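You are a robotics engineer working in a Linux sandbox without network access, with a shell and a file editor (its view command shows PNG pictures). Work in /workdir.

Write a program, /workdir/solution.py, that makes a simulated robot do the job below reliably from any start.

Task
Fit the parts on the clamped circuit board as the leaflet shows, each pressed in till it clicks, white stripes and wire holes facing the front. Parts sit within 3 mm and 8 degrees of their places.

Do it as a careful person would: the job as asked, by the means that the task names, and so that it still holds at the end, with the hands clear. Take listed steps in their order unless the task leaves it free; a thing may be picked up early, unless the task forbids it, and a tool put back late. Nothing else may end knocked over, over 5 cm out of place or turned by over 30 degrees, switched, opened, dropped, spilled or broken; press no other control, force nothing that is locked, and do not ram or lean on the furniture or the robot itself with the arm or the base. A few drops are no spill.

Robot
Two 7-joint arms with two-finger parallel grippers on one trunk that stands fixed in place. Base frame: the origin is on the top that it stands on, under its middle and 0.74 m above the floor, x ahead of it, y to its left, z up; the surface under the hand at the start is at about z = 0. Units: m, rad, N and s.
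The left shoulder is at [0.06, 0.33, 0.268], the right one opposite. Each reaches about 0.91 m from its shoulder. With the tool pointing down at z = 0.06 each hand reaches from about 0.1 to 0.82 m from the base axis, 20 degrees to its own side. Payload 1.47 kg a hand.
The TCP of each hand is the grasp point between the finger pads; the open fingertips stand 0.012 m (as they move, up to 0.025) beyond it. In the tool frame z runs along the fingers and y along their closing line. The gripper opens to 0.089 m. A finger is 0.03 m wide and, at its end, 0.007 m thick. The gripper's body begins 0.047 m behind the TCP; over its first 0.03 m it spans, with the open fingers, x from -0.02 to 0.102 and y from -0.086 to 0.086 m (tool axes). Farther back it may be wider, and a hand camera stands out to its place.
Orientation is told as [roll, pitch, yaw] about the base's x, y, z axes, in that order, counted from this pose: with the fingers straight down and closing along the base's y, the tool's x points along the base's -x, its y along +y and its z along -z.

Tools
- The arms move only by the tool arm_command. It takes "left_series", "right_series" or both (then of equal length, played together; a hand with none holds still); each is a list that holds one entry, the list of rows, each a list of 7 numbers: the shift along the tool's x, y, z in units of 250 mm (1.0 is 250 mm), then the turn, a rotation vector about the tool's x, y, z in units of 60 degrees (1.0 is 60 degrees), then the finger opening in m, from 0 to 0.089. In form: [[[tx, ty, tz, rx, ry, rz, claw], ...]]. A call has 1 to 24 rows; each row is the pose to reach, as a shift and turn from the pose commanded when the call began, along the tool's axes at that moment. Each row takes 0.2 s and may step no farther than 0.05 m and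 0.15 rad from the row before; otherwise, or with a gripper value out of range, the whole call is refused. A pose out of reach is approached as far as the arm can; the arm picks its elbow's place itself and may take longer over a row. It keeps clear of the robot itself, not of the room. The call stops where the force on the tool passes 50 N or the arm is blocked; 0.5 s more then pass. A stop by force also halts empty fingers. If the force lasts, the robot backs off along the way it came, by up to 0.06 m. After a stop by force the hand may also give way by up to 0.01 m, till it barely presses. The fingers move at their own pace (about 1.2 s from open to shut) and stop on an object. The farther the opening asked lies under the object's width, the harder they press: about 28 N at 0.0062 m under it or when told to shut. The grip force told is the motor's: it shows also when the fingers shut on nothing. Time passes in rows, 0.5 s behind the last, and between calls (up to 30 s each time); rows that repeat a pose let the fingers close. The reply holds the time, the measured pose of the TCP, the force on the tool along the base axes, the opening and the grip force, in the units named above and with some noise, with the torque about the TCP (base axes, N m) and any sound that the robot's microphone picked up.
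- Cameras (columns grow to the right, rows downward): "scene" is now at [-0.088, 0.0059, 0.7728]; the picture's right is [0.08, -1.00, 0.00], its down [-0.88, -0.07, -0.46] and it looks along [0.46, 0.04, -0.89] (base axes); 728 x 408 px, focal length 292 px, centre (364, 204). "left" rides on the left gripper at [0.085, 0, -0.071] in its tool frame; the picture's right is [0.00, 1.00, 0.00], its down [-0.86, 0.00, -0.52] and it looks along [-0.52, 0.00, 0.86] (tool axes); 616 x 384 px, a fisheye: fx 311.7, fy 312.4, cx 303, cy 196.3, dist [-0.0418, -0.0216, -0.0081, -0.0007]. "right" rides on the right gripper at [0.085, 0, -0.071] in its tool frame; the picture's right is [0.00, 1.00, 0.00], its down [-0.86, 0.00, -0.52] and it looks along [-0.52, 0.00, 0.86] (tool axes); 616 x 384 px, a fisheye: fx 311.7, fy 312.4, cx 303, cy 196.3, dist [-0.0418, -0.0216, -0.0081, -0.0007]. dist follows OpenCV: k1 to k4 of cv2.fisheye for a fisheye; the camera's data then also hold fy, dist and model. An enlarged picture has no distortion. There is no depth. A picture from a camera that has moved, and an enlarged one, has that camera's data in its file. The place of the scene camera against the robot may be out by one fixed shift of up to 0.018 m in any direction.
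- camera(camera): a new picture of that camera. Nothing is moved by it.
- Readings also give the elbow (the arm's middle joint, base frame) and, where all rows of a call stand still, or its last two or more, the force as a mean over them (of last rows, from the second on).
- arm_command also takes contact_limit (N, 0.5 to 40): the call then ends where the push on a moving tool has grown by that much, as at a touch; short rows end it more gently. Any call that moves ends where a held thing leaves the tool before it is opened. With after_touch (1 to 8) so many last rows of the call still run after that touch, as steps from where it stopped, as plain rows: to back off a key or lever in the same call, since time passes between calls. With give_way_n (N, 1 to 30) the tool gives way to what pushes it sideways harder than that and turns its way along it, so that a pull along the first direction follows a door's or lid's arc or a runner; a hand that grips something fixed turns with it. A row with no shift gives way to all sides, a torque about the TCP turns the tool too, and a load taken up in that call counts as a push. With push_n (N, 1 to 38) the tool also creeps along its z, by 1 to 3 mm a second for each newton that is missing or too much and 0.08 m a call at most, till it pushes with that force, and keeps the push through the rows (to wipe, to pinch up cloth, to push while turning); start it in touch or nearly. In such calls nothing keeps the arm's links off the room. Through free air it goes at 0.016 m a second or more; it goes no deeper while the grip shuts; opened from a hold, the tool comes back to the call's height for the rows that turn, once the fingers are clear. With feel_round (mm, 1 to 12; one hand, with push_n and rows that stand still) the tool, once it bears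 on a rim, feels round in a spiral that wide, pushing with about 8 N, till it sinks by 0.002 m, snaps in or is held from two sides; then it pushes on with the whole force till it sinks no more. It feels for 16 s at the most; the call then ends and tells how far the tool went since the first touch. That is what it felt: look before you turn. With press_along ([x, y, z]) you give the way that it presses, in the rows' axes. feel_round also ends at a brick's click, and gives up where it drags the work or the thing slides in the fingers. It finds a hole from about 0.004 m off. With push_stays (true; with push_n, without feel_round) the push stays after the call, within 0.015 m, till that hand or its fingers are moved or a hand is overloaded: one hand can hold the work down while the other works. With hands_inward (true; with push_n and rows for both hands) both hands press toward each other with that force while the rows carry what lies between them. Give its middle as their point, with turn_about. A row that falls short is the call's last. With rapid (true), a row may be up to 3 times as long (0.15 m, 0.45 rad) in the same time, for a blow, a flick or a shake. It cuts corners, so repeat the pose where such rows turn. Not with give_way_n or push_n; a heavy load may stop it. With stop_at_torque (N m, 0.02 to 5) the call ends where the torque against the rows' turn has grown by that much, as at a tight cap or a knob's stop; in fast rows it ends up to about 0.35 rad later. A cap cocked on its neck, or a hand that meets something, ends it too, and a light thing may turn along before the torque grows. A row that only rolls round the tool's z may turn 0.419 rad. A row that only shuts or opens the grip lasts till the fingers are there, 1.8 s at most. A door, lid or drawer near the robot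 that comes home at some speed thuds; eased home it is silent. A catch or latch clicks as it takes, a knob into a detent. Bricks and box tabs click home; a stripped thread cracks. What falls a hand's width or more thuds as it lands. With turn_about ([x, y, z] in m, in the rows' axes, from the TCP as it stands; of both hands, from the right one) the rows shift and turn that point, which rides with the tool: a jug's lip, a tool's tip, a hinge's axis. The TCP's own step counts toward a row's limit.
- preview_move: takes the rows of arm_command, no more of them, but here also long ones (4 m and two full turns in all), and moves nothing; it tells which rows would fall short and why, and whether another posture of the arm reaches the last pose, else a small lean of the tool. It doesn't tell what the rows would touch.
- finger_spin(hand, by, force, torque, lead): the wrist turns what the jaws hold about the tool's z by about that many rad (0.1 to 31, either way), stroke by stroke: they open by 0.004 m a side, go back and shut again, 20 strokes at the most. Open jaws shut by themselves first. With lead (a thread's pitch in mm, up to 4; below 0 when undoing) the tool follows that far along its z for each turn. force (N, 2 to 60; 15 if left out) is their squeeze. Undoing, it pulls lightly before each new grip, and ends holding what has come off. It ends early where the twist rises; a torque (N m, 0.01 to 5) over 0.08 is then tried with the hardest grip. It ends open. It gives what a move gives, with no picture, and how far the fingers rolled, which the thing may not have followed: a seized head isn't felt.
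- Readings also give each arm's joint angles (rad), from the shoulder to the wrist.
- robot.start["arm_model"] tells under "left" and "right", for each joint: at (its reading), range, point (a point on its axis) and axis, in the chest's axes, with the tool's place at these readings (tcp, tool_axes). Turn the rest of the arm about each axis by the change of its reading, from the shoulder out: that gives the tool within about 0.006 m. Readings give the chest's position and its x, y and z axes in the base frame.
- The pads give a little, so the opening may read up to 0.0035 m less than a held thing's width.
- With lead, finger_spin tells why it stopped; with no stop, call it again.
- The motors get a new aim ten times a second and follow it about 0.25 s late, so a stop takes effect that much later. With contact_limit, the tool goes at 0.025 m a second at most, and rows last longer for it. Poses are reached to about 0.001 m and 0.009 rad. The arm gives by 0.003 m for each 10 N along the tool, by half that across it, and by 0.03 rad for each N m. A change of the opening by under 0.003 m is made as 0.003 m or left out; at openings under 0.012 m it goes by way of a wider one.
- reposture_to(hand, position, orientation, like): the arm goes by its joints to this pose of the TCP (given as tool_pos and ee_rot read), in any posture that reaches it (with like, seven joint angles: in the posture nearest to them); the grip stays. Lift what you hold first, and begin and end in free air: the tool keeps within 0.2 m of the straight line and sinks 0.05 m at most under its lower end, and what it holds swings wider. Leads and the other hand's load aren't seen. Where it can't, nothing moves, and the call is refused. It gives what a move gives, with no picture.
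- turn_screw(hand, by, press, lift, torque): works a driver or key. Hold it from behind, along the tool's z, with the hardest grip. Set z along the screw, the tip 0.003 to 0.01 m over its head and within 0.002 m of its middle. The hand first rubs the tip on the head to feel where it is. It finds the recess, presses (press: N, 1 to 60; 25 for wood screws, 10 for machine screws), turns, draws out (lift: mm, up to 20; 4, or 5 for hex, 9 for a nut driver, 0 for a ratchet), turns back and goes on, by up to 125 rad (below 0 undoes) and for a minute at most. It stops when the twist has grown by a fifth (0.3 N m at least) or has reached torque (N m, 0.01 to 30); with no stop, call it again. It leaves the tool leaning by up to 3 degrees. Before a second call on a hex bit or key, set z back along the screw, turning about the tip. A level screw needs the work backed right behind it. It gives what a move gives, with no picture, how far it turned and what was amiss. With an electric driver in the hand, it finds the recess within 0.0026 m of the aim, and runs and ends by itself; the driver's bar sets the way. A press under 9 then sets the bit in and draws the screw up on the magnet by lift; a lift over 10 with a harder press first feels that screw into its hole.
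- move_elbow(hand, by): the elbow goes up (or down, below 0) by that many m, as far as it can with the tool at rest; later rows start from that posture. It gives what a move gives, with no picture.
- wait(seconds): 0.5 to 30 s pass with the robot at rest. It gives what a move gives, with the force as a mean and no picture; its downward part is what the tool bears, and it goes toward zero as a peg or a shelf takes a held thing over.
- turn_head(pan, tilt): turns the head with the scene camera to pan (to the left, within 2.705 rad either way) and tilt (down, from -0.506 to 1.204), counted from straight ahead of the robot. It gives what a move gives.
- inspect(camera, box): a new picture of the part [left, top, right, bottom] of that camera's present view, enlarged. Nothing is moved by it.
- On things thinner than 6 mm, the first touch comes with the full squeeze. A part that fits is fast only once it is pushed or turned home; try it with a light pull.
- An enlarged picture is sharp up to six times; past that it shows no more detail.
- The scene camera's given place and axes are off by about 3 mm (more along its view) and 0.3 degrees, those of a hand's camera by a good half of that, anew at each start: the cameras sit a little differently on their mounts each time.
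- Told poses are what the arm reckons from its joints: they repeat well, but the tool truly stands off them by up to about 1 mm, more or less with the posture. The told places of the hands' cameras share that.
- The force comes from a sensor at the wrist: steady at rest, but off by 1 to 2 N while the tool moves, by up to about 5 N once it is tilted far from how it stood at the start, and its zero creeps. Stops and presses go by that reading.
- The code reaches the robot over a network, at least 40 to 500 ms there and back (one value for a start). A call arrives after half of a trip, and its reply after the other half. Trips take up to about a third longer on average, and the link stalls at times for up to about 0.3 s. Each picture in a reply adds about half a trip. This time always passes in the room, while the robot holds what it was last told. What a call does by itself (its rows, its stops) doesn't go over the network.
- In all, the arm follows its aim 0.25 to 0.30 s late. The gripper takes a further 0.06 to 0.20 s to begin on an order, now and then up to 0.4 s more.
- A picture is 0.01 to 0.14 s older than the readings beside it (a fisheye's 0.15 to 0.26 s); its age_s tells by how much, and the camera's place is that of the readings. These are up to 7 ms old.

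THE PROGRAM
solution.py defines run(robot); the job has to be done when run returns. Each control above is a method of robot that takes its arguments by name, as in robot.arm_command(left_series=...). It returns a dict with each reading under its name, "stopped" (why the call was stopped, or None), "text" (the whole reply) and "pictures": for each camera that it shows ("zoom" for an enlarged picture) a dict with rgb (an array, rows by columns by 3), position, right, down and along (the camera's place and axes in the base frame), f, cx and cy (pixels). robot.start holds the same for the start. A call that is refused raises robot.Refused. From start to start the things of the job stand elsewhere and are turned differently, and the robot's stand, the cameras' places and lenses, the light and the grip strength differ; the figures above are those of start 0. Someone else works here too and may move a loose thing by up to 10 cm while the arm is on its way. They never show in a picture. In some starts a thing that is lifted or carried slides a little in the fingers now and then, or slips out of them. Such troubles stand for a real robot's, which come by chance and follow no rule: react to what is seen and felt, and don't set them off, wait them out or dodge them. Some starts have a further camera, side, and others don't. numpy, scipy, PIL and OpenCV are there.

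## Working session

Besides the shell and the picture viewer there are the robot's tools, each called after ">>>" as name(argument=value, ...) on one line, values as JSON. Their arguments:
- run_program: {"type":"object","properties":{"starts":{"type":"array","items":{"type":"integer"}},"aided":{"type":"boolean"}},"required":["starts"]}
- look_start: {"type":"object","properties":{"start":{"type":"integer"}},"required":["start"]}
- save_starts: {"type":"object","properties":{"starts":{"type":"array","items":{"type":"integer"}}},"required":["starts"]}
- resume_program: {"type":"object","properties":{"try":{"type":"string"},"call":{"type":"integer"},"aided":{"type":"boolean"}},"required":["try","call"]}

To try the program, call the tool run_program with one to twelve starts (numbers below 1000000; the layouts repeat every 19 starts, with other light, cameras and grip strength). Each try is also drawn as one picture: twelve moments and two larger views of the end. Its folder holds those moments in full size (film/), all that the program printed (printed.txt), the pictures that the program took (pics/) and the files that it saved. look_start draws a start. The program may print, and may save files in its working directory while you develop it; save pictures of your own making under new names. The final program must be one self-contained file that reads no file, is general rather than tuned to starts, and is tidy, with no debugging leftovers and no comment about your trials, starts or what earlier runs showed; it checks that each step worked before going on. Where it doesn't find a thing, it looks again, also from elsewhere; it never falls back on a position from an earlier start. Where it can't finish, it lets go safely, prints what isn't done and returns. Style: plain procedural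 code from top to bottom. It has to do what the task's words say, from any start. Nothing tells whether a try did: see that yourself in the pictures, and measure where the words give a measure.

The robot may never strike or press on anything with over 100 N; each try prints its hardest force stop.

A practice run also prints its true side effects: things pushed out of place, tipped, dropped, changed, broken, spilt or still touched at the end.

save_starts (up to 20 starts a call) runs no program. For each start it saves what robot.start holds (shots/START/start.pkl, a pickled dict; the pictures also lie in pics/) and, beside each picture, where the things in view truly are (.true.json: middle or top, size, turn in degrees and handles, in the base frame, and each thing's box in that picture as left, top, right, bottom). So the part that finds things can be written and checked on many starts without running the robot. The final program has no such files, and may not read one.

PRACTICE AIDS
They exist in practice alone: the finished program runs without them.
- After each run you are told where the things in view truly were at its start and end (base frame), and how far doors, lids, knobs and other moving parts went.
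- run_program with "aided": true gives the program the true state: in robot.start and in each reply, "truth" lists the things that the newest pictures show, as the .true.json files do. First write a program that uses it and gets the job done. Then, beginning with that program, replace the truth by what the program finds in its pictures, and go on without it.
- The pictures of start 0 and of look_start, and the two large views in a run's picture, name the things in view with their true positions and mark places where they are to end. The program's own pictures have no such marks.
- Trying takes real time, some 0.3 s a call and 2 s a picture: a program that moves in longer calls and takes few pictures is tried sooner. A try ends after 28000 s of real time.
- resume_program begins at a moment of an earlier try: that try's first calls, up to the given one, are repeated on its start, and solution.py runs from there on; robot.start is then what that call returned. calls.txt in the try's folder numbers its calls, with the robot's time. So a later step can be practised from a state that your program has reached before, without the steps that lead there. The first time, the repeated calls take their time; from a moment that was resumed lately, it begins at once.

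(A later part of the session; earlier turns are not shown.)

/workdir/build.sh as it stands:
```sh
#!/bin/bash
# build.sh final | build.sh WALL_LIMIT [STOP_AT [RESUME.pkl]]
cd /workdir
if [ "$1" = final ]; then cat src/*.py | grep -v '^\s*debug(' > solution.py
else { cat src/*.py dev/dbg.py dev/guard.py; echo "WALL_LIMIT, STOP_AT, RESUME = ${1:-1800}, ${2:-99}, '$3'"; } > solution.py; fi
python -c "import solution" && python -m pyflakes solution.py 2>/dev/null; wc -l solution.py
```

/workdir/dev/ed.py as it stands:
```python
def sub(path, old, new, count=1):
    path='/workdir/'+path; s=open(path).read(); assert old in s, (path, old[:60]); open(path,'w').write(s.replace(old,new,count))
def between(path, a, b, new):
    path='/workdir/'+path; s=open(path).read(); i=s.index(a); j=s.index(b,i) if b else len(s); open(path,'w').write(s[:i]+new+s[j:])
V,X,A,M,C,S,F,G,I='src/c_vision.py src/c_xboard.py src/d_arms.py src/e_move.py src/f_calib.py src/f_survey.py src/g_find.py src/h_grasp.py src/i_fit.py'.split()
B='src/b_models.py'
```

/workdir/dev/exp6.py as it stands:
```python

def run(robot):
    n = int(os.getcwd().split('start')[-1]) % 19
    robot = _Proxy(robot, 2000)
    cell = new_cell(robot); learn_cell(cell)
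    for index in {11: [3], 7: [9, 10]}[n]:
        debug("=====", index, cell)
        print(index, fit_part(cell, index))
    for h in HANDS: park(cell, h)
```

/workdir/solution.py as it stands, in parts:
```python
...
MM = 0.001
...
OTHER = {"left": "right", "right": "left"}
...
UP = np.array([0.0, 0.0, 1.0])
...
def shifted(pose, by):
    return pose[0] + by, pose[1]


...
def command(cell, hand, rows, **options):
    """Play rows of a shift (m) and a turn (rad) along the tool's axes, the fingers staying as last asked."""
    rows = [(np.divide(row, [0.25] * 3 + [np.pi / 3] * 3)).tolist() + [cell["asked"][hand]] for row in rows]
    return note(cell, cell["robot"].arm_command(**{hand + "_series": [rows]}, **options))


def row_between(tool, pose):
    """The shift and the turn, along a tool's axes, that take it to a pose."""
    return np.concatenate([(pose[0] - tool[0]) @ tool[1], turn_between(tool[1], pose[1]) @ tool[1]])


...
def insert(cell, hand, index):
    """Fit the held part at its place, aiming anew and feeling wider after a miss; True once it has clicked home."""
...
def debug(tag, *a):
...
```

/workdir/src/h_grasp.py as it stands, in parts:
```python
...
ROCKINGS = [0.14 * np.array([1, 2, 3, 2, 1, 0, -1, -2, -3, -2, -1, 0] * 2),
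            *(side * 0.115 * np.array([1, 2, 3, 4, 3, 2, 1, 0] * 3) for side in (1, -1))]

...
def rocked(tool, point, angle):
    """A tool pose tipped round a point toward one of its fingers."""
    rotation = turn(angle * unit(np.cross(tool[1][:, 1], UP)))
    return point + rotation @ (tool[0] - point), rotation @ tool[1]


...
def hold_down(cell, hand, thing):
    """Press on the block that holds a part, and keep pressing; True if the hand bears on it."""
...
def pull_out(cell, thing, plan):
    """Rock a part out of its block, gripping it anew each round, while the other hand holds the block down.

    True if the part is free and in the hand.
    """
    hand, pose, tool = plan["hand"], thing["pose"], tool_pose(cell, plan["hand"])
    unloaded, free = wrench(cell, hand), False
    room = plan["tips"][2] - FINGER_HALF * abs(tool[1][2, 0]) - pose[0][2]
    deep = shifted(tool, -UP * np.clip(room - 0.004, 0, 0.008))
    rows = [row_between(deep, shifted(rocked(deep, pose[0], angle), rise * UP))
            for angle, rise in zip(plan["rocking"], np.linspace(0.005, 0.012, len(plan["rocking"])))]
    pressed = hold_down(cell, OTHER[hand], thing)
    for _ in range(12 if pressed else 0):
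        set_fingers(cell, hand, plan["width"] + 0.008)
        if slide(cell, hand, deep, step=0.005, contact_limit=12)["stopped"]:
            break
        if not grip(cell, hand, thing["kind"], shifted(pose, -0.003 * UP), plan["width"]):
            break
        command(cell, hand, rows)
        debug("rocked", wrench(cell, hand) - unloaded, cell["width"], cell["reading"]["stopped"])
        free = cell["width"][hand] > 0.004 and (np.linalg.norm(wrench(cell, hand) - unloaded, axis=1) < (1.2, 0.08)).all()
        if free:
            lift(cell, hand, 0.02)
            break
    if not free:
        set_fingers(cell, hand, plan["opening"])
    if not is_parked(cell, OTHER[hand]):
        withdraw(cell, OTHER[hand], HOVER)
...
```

```bash
cd /workdir && sed -n '44,100p' runs/044_start68/trace.txt | cut -c1-230 | grep -v inspect | grep -v " wait "; grep -E "plan|examine" runs/044_start68/log.txt | cut -c1-330
```

```text
45 w120 t108.0 arm_command l1x[-0.7, 1.0, 10.1, 0.2, 0.2, 0.2, 40.0] | l p[292.2, -354.2, 78.7] F[0.0, 0.1, 0.1] w40.3 g0.1 
46 w121 t110.5 arm_command l8x[-0.1, -0.2, 35.8, -0.2, -0.3, -0.0, 40.0] contact_limit=5 | l p[282.3, -364.5, 44.5] F[0.1, 0.4, -0.7] w40.3 g0.0 
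47 w122 t111.6 arm_command l1x[0.1, -0.7, -1.3, 0.1, 0.0, 0.1, 40.0] | l p[284.0, -364.7, 45.5] F[0.1, 0.2, -0.1] w40.3 g0.0 
48 w123 t113.9 arm_command r1x[0.0, 0.0, 0.0, 0.0, 0.0, 0.0, 0.0] | r p[100.1, -661.0, 218.0] F[-0.1, -0.1, -0.1] w0.0 g22.9 
49 w134 t121.5 reposture_to | r p[339.6, -456.9, 78.9] F[-0.3, -0.2, 0.2] w0.0 g23.1 
50 w135 t122.6 arm_command r1x[-30.1, 0.4, 21.1, -0.1, -0.2, -0.1, 0.0] | r p[339.0, -458.1, 42.4] F[-0.5, 0.1, -0.3] w0.0 g23.2 
51 w136 t124.1 arm_command r3x[0.0, 0.0, 0.0, 0.0, 0.0, 0.0, 0.0] push_n=30 press_along=[-0.813415504788334, 2.7755575615628914e-17, 0.5816830894645207] push_stays=True | r p[338.6, -457.8, 38.4] F[-6.1, 4.9, 34.4] w0.0 g22.3 
52 w137 t125.4 arm_command l1x[0.0, 0.0, 0.0, 0.0, 0.0, 0.0, 34.0] | l p[283.9, -364.7, 46.4] F[0.1, 0.1, -0.1] w34.3 g0.1 
53 w138 t126.5 arm_command l1x[-0.5, -0.1, 0.9, 0.0, 0.0, 0.0, 34.0] contact_limit=12 | l p[283.8, -364.5, 45.2] F[0.0, 0.2, -0.1] w34.3 g0.2 
54 w140 t129.0 arm_command l1x[0.0, 0.0, 0.0, 0.0, 0.0, 0.0, 0.0] | l p[283.4, -364.7, 45.6] F[-2.2, 1.2, 1.8] w26.0 g28.0 
55 w145 t134.8 arm_command l24x[4.6, -0.1, -11.1, 0.0, 0.0, 0.0, 0.0] | l p[284.9, -361.0, 64.1] F[-6.0, 18.7, 13.6] w0.0 g21.8 
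56 w147 t137.0 arm_command l1x[0.0, 0.0, 0.0, 0.0, 0.0, 0.0, 34.0] | l p[285.4, -361.7, 64.0] F[0.3, -0.1, 0.0] w34.1 g0.0 
57 w149 t138.9 arm_command l4x[-4.3, -0.8, 18.4, -0.3, 0.1, -0.1, 34.0] contact_limit=12 | l p[290.7, -369.4, 54.1] F[-0.8, 3.6, 3.4] w30.4 g1.2 STOP stopped in row 4 (left hand): the force on the tool changed by as much as was as
58 w150 t140.5 arm_command l1x[0.0, 0.0, 0.0, 0.0, 0.0, 0.0, 40.0] | l p[290.5, -369.4, 52.2] F[0.6, 0.3, -0.3] w39.5 g0.1 
59 w151 t142.0 arm_command r3x[0.0, 0.0, -45.0, 0.0, 0.0, 0.0, 0.0] | r p[312.1, -482.2, 56.0] F[-0.1, -0.2, 0.3] w0.0 g22.4 
60 w153 t145.2 reposture_to | r p[100.0, -661.0, 218.6] F[-0.2, -0.6, 0.3] w0.0 g23.2 
61 w154 t146.4 arm_command l1x[0.0, 0.0, 0.0, 0.0, 0.0, 0.0, 45.5] | l p[290.5, -369.3, 51.9] F[0.4, 0.3, -0.2] w45.5 g0.0 
62 w155 t148.8 arm_command l3x[0.0, 0.0, -45.0, 0.0, 0.0, 0.0, 45.5] | l p[301.4, -356.5, 93.7] F[0.0, 0.1, -0.3] w45.5 g0.1 
63 w156 t151.3 arm_command r1x[0.0, 0.0, 0.0, 0.0, 0.0, 0.0, 89.0] | r p[100.1, -660.9, 218.2] F[0.0, -0.3, -0.1] w88.9 g0.1 
64 w158 t154.1 reposture_to | l p[478.1, 348.5, 315.0] F[-0.1, 0.0, 0.4] w45.5 g0.1 
65 w159 t156.6 reposture_to | l p[99.3, 661.1, 217.9] F[0.0, 0.7, -0.4] w45.5 g0.1 
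66 w160 t159.5 reposture_to | r p[326.9, -363.5, 109.6] F[0.2, 0.0, 0.3] w88.9 g0.1 
69 w163 t163.0 arm_command r3x[0.2, -90.1, 0.1, 0.1, -0.1, 0.0, 89.0] | r p[249.2, -409.0, 110.2] F[0.3, -0.4, 0.1] w88.9 g0.0 
72 w184 t180.5 arm_command r1x[0.0, 0.0, 0.0, 0.0, 0.0, 0.0, 26.0] | r p[249.4, -408.9, 110.1] F[0.2, -0.2, 0.7] w25.5 g0.0 
73 w186 t185.0 reposture_to | r p[304.4, -393.2, 89.1] F[0.2, -0.4, 0.6] w25.5 g0.2 
76 w188 t188.0 arm_command r1x[-1.3, -0.3, 10.4, -0.0, -0.0, -0.0, 26.0] | r p[300.3, -389.0, 80.1] F[0.1, -0.1, 0.6] w25.2 g0.1 
77 w189 t190.3 arm_command r7x[0.4, 0.2, 34.9, 0.0, -0.0, 0.1, 26.0] contact_limit=5 | r p[290.3, -380.4, 47.6] F[0.2, -0.4, 0.7] w25.5 g0.0 
78 w190 t192.0 arm_command l1x[0.0, 0.0, 0.0, 0.0, 0.0, 0.0, 0.0] | l p[100.4, 661.3, 218.7] F[0.2, 0.2, 0.0] w0.0 g17.0 
79 w198 t198.5 arm_command r1x[0.0, 0.0, 0.0, 0.0, 0.0, 0.0, 31.5] | r p[290.4, -380.6, 47.7] F[0.2, -0.3, 0.9] w31.7 g0.2 
80 w199 t200.0 arm_command r3x[-0.0, -0.0, -45.0, 0.0, 0.0, 0.0, 31.5] | r p[303.6, -393.0, 89.1] F[0.4, -0.5, 0.3] w31.7 g0.1 
81 w200 t202.1 arm_command r1x[0.0, 0.0, 0.0, 0.0, 0.0, 0.0, 89.0] | r p[303.7, -392.9, 88.8] F[0.3, -0.4, 0.5] w88.9 g0.0 
82 w202 t206.4 reposture_to | r p[331.5, -368.3, 114.3] F[-0.3, -0.3, 0.6] w88.9 g0.1 
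85 w205 t209.7 arm_command r3x[-0.0, -89.6, -0.1, -0.0, -0.2, -0.2, 89.0] | r p[253.8, -413.1, 114.5] F[-0.1, -0.3, 0.7] w88.9 g0.0 
88 w225 t226.2 arm_command r1x[0.0, 0.0, 0.0, 0.0, 0.0, 0.0, 26.0] | r p[254.3, -412.9, 114.5] F[0.0, -0.6, 0.7] w25.5 g0.1 
89 w228 t230.6 reposture_to | r p[295.1, -384.2, 88.7] F[0.1, -0.6, 0.7] w25.5 g0.1 
92 w230 t233.7 arm_command r1x[-2.3, -0.1, 11.0, 0.1, -0.1, -0.1, 26.0] | r p[289.7, -380.3, 80.2] F[0.2, -0.6, 1.0] w25.5 g0.2 
93 w231 t236.2 arm_command r8x[0.7, -0.9, 35.5, -0.1, 0.3, 0.1, 26.0] contact_limit=5 | r p[280.7, -370.5, 46.3] F[0.0, -0.3, 0.8] w25.5 g0.1 
94 w232 t237.3 arm_command r1x[-0.6, 0.3, -0.9, -0.2, -0.3, 0.0, 26.0] | r p[280.8, -370.2, 47.9] F[0.2, -0.3, 0.8] w25.5 g0.1 
95 w238 t242.9 reposture_to | l p[355.8, 505.5, 329.5] F[0.0, 0.1, -0.2] w0.0 g16.6 
96 w240 t246.0 reposture_to | l p[560.7, 47.9, 268.8] F[-0.1, 0.4, 0.1] w0.0 g16.7 
97 w241 t248.2 reposture_to | l p[406.2, -367.4, 79.0] F[-0.1, 0.5, -0.2] w0.0 g16.6 
98 w242 t250.2 arm_command l1x[-29.7, -0.7, 21.9, -0.2, 0.1, -0.1, 0.0] | l p[407.8, -368.8, 43.6] F[0.2, 0.2, -0.2] w0.0 g16.5 
99 w243 t251.7 arm_command l3x[0.0, 0.0, 0.0, 0.0, 0.0, 0.0, 0.0] push_n=30 press_along=[-0.8134155047888603, -3.469446951953614e-18, 0.5816830894637849] push_stays=True | l p[409.0, -370.0, 38.7] F[-3.6, 8.3, 15.3] w0.0 g22.2 
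100 w244 t252.9 arm_command r1x[0.0, 0.0, 0.0, 0.0, 0.0, 0.0, 20.0] | r p[280.9, -370.3, 48.2] F[0.2, -0.5, 0.8] w19.5 g0.1 
38 examine d002 film capacitor [ 0.278 -0.365  0.012] -> film capacitor 61 [ 0.279 -0.37   0.02 ] tilt 1
38 plan film capacitor {'merit': np.float64(4.799593022607638), 'tips': array([ 0.277, -0.373,  0.023]), 'width': np.float64(0.026000000000000006), 'opening': np.float64(0.04000000000000001), 'role': 'anyhow', 'rocking': array([-0.115, -0.23 , -0.345, -0.46 , -0.345, -0.23 , -0.115, -0.   , -0.115, -0.23 , -0.345, -0.46 , -0.345
71 examine d004 film capacitor [ 0.279 -0.37   0.02 ] -> film capacitor 62 [ 0.284 -0.374  0.024] tilt 23
71 plan film capacitor {'merit': np.float64(5.17480859398133), 'tips': array([ 0.284, -0.375,  0.025]), 'width': np.float64(0.012000000000000007), 'opening': np.float64(0.02600000000000001), 'role': 'top', 'rocking': array([ 0.14,  0.28,  0.42,  0.28,  0.14,  0.  , -0.14, -0.28, -0.42, -0.28, -0.14,  0.  ,  0.14,  0.28,  0.42,  
87 examine d006 film capacitor [ 0.284 -0.374  0.024] -> film capacitor 65 [ 0.284 -0.375  0.023] tilt 23
87 plan film capacitor {'merit': np.float64(3.6997574907588833), 'tips': array([ 0.275, -0.366,  0.024]), 'width': np.float64(0.012000000000000005), 'opening': np.float64(0.026000000000000006), 'role': 'anyhow', 'rocking': array([ 0.14,  0.28,  0.42,  0.28,  0.14,  0.  , -0.14, -0.28, -0.42, -0.28, -0.14,  0.  ,  0.14,  0.28,  0
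124 examine d008 film capacitor [ 0.284 -0.375  0.023] -> film capacitor 100 [ 0.278 -0.347  0.006] tilt 91
124 plan film capacitor {'merit': np.float64(1.2129110103224847), 'tips': array([ 0.264, -0.335,  0.008]), 'width': np.float64(0.026000000000000006), 'opening': np.float64(0.04000000000000001), 'role': 'anyhow', 'hand': 'right'}
147 examine d010 film capacitor [ 0.22  -0.56   0.012] -> film capacitor 94 [ 0.219 -0.56   0.006] tilt 91
147 plan film capacitor {'merit': np.float64(2.31741303446109), 'tips': array([ 0.216, -0.56 ,  0.002]), 'width': np.float64(0.026000000000000006), 'opening': np.float64(0.04000000000000001), 'role': 'anyhow', 'hand': 'right'}
169 examine d012 film capacitor [ 0.18  -0.02   0.012] -> film capacitor 97 [ 0.18  -0.019  0.005] tilt 90
169 plan film capacitor {'merit': np.float64(2.2419064074728485), 'tips': array([ 0.191, -0.009,  0.002]), 'width': np.float64(0.026000000000000006), 'opening': np.float64(0.04000000000000001), 'role': 'foot', 'hand': 'right'}
```

```bash
cd /workdir && python - <<'E'
import sys; sys.path.insert(0,'dev')
from ed import *
sub(G,'np.array([1, 2, 3, 4, 3, 2, 1, 0] * 3)','np.array([1, 2, 3, 4, 3, 2, 1, 0] * 2)')
sub(G,'''    deep = shifted(tool, -UP * np.clip(room - 0.004, 0, 0.008))
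    rows = [row_between(deep, shifted(rocked(deep, pose[0], angle), rise * UP))
            for angle, rise in zip(plan["rocking"], np.linspace(0.005, 0.012, len(plan["rocking"])))]
    pressed = hold_down(cell, OTHER[hand], thing)
    for _ in range(12 if pressed else 0):
''','''    deep = shifted(tool, -UP * np.clip(room - 0.003, 0, 0.008))
    pressed = hold_down(cell, OTHER[hand], thing)
    for pull in np.minimum(3 + np.arange(20 if pressed else 0), 7) * MM:
''')
sub(G,'''        command(cell, hand, rows)
        debug("rocked"''','''        command(cell, hand, [row_between(deep, shifted(rocked(deep, pose[0], angle), (pull + 0.25 * MM * k) * UP))
                             for k, angle in enumerate(plan["rocking"])])
        debug("rocked"''')
E
sed -n '/^def pull_out/,/^def pick/p' src/h_grasp.py; ./build.sh 1500 && cat dev/exp6.py >> solution.py && python -c "import solution"
```

```text
def pull_out(cell, thing, plan):
    """Rock a part out of its block, gripping it anew each round, while the other hand holds the block down.

    True if the part is free and in the hand.
    """
    hand, pose, tool = plan["hand"], thing["pose"], tool_pose(cell, plan["hand"])
    unloaded, free = wrench(cell, hand), False
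    room = plan["tips"][2] - FINGER_HALF * abs(tool[1][2, 0]) - pose[0][2]
    deep = shifted(tool, -UP * np.clip(room - 0.003, 0, 0.008))
    pressed = hold_down(cell, OTHER[hand], thing)
    for pull in np.minimum(3 + np.arange(20 if pressed else 0), 7) * MM:
        set_fingers(cell, hand, plan["width"] + 0.008)
        if slide(cell, hand, deep, step=0.005, contact_limit=12)["stopped"]:
            break
        if not grip(cell, hand, thing["kind"], shifted(pose, -0.003 * UP), plan["width"]):
            break
        command(cell, hand, [row_between(deep, shifted(rocked(deep, pose[0], angle), (pull + 0.25 * MM * k) * UP))
                             for k, angle in enumerate(plan["rocking"])])
        debug("rocked", wrench(cell, hand) - unloaded, cell["width"], cell["reading"]["stopped"])
        free = cell["width"][hand] > 0.004 and (np.linalg.norm(wrench(cell, hand) - unloaded, axis=1) < (1.2, 0.08)).all()
        if free:
            lift(cell, hand, 0.02)
            break
    if not free:
        set_fingers(cell, hand, plan["opening"])
    if not is_parked(cell, OTHER[hand]):
        withdraw(cell, OTHER[hand], HOVER)
        park(cell, OTHER[hand])
    return free


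def pick(cell, thing, plan):
2130 solution.py
```

>>> run_program(starts=[68,49,30,45], aided=true)

```text
start 68: the program ran to its end; ended at 350 s after 163 calls; force stops 0; side effects: none; picture: runs/045_start68/film.png
truly, at the start (base frame, m): mains terminal middle [0.134, 0.18, 0.007], turned -98.0 degrees; film capacitor middle [0.279, -0.37, 0.02], turned -43.0 degrees; ring choke middle [0.39, 0.0, 0.015], turned -4.0 degrees; dimming module middle [0.235, -0.078, 0.008], turned -35.0 degrees; bulk capacitor middle [0.461, 0.033, 0.011], turned -28.0 degrees; bulk capacitor middle [0.18, 0.075, 0.011], turned 138.0 degrees; power transformer middle [0.446, -0.588, 0.017], turned 72.0 degrees; transistor cooler middle [0.346, 0.013, 0.011], turned -73.0 degrees; output capacitor middle [0.399, -0.292, 0.016], turned 174.0 degrees; output capacitor middle [0.248, -0.31, 0.008], turned -118.0 degrees; output terminal middle [0.244, -0.187, 0.007], turned 23.0 degrees; leaflet middle [0.627, -0.091, 0.133], turned -87.0 degrees; right kitting block middle [0.382, -0.444, 0.006], turned -88.0 degrees; left kitting block middle [0.37, 0.13, 0.006], turned -90.0 degrees; board carton middle [0.71, -0.65, 0.06], turned -86.0 degrees
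truly, at the end (base frame, m): mains terminal middle [0.134, 0.18, 0.007], turned -98.0 degrees; film capacitor middle [0.408, -0.058, 0.031], turned -90.0 degrees; ring choke middle [0.39, 0.0, 0.015], turned -4.0 degrees; dimming module middle [0.235, -0.078, 0.008], turned -35.0 degrees; bulk capacitor middle [0.461, 0.033, 0.011], turned -28.0 degrees; bulk capacitor middle [0.18, 0.075, 0.011], turned 138.0 degrees; power transformer middle [0.446, -0.588, 0.017], turned 72.0 degrees; transistor cooler middle [0.346, 0.013, 0.011], turned -73.0 degrees; output capacitor middle [0.399, -0.292, 0.016], turned 174.0 degrees; output capacitor middle [0.248, -0.31, 0.008], turned -118.0 degrees; output terminal middle [0.244, -0.187, 0.007], turned 23.0 degrees; right kitting block middle [0.383, -0.443, 0.006], turned -89.0 degrees
3 True

start 49: the program ran to its end; ended at 357 s after 207 calls; force stops 0; side effects: none; picture: runs/045_start49/film.png
truly, at the start (base frame, m): mains terminal middle [0.134, 0.18, 0.007], turned -98.0 degrees; film capacitor middle [0.279, -0.37, 0.02], turned -43.0 degrees; ring choke middle [0.39, 0.0, 0.015], turned -4.0 degrees; dimming module middle [0.235, -0.078, 0.008], turned -35.0 degrees; bulk capacitor middle [0.461, 0.033, 0.011], turned -28.0 degrees; bulk capacitor middle [0.18, 0.075, 0.011], turned 138.0 degrees; power transformer middle [0.446, -0.588, 0.017], turned 72.0 degrees; transistor cooler middle [0.346, 0.013, 0.011], turned -73.0 degrees; output capacitor middle [0.399, -0.291, 0.016], turned 174.0 degrees; output capacitor middle [0.248, -0.31, 0.008], turned -118.0 degrees; output terminal middle [0.244, -0.187, 0.007], turned 24.0 degrees; leaflet middle [0.627, -0.091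, 0.133], turned -87.0 degrees; left kitting block middle [0.37, 0.13, 0.006], turned -90.0 degrees; right kitting block middle [0.382, -0.444, 0.006], turned -88.0 degrees
truly, at the end (base frame, m): mains terminal middle [0.134, 0.18, 0.007], turned -98.0 degrees; film capacitor middle [0.408, -0.058, 0.031], turned -90.0 degrees; ring choke middle [0.39, 0.0, 0.015], turned -4.0 degrees; dimming module middle [0.235, -0.078, 0.008], turned -35.0 degrees; bulk capacitor middle [0.461, 0.033, 0.011], turned -28.0 degrees; bulk capacitor middle [0.18, 0.075, 0.011], turned 138.0 degrees; power transformer middle [0.446, -0.588, 0.017], turned 72.0 degrees; transistor cooler middle [0.346, 0.013, 0.011], turned -73.0 degrees; output capacitor middle [0.399, -0.291, 0.016], turned 174.0 degrees; output capacitor middle [0.248, -0.31, 0.008], turned -118.0 degrees; output terminal middle [0.244, -0.187, 0.007], turned 24.0 degrees; right kitting block middle [0.382, -0.444, 0.006], turned -88.0 degrees
3 True

start 30: the program ran to its end; ended at 375 s after 213 calls; force stops 0; side effects: none; picture: runs/045_start30/film.png
truly, at the start (base frame, m): mains terminal middle [0.134, 0.18, 0.007], turned -98.0 degrees; film capacitor middle [0.279, -0.37, 0.02], turned -43.0 degrees; ring choke middle [0.39, 0.0, 0.015], turned -4.0 degrees; dimming module middle [0.235, -0.078, 0.008], turned -35.0 degrees; bulk capacitor middle [0.461, 0.033, 0.011], turned -28.0 degrees; bulk capacitor middle [0.18, 0.075, 0.011], turned 138.0 degrees; power transformer middle [0.446, -0.588, 0.017], turned 72.0 degrees; transistor cooler middle [0.346, 0.013, 0.011], turned -73.0 degrees; output capacitor middle [0.399, -0.291, 0.016], turned 174.0 degrees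; output capacitor middle [0.248, -0.31, 0.008], turned -118.0 degrees; output terminal middle [0.244, -0.187, 0.007], turned 24.0 degrees; right kitting block middle [0.382, -0.444, 0.006], turned -88.0 degrees; leaflet middle [0.627, -0.091, 0.133], turned -87.0 degrees; left kitting block middle [0.37, 0.13, 0.006], turned -90.0 degrees
truly, at the end (base frame, m): mains terminal middle [0.134, 0.18, 0.007], turned -98.0 degrees; film capacitor middle [0.408, -0.057, 0.031], turned 90.0 degrees; ring choke middle [0.39, 0.0, 0.015], turned -4.0 degrees; dimming module middle [0.235, -0.078, 0.008], turned -35.0 degrees; bulk capacitor middle [0.461, 0.033, 0.011], turned -28.0 degrees; bulk capacitor middle [0.18, 0.075, 0.011], turned 138.0 degrees; power transformer middle [0.446, -0.588, 0.017], turned 72.0 degrees; transistor cooler middle [0.346, 0.013, 0.011], turned -73.0 degrees; output capacitor middle [0.399, -0.291, 0.016], turned 174.0 degrees; output capacitor middle [0.248, -0.31, 0.008], turned -118.0 degrees; output terminal middle [0.244, -0.187, 0.007], turned 24.0 degrees; right kitting block middle [0.383, -0.443, 0.006], turned -89.0 degrees
3 True

start 45: the program ran to its end; ended at 355 s after 191 calls; force stops 0; side effects: none; picture: runs/045_start45/film.png
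truly, at the start (base frame, m): mains terminal middle [0.515, 0.052, 0.007], turned 114.0 degrees; film capacitor middle [0.239, -0.099, 0.006], turned 158.0 degrees; ring choke middle [0.154, 0.255, 0.009], turned -69.0 degrees; dimming module middle [0.164, -0.227, 0.008], turned 146.0 degrees; bulk capacitor middle [0.225, 0.302, 0.011], turned 45.0 degrees; bulk capacitor middle [0.461, 0.23, 0.027], turned -44.0 degrees; power transformer middle [0.627, -0.298, 0.017], turned 38.0 degrees; transistor cooler middle [0.532, 0.253, 0.008], turned 90.0 degrees; output capacitor middle [0.212, -0.189, 0.008], turned -75.0 degrees; output capacitor middle [0.306, -0.221, 0.008], turned 57.0 degrees; output terminal middle [0.49, -0.402, 0.007], turned 84.0 degrees; right kitting block middle [0.359, -0.326, 0.006], turned -89.0 degrees; left kitting block middle [0.37, 0.23, 0.006], turned -90.0 degrees; leaflet middle [0.656, -0.018, 0.133], turned -87.0 degrees
truly, at the end (base frame, m): mains terminal middle [0.515, 0.052, 0.007], turned 114.0 degrees; film capacitor middle [0.239, -0.099, 0.006], turned 158.0 degrees; ring choke middle [0.154, 0.255, 0.009], turned -69.0 degrees; dimming module middle [0.164, -0.227, 0.008], turned 146.0 degrees; bulk capacitor middle [0.41, -0.048, 0.039], turned -90.0 degrees; bulk capacitor middle [0.352, -0.048, 0.039], turned -90.0 degrees; power transformer middle [0.627, -0.298, 0.017], turned 38.0 degrees; transistor cooler middle [0.532, 0.253, 0.008], turned 90.0 degrees; output capacitor middle [0.212, -0.189, 0.008], turned -75.0 degrees; output capacitor middle [0.306, -0.221, 0.008], turned 57.0 degrees; output terminal middle [0.49, -0.402, 0.007], turned 84.0 degrees
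9 True
10 True
```

```bash
cd /workdir; ls; wc -l src/*; cat build.sh; python dev/story.py '045*' all | head -120
```

```text
build.sh
dev
keep
lg
pics
runs
shots
solution.py
src
start0
   104 src/a_head.py
   157 src/b_models.py
   303 src/c_vision.py
    56 src/c_xboard.py
   159 src/d_arms.py
   221 src/e_move.py
    31 src/f_calib.py
   243 src/f_survey.py
   150 src/g_find.py
   375 src/h_grasp.py
   251 src/i_fit.py
  2050 total
#!/bin/bash
# build.sh final | build.sh WALL_LIMIT [STOP_AT [RESUME.pkl]]
cd /workdir
if [ "$1" = final ]; then cat src/*.py | grep -v '^\s*debug(' > solution.py
else { cat src/*.py dev/dbg.py dev/guard.py; echo "WALL_LIMIT, STOP_AT, RESUME = ${1:-1800}, ${2:-99}, '$3'"; } > solution.py; fi
python -c "import solution" && python -m pyflakes solution.py 2>/dev/null; wc -l solution.py
## 30
   3:film@31 E56 NOPLAN rocked rocked rocked rocked rocked rocked rocked rocked rocked rocked badgrip e MAP E55 anyR refused put E65 fooR i39 i40 i43 d-4.9 h0 CLICK
## 45
   9:bulk@30 E106 fooR i74 i74 i71 d-1.7 h0 h2 CLICK
   10:bulk@91 e MAP E75 NOPLAN rocked rocked rocked i78 i81 d-1.1 h0 CLICK
## 49
   3:film@32 E64 NOPLAN rocked rocked rocked rocked rocked rocked rocked rocked rocked rocked badgrip E69 anyL put E70 fooL LOST MAP E69 topR i69 d-1.1 h0 CLICK
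## 68
   3:film@32 E65 NOPLAN rocked rocked rocked rocked rocked rocked rocked rocked rocked rocked rocked rocked badgrip E74 fooL i48 i39 d0.3 h0 CLICK
```

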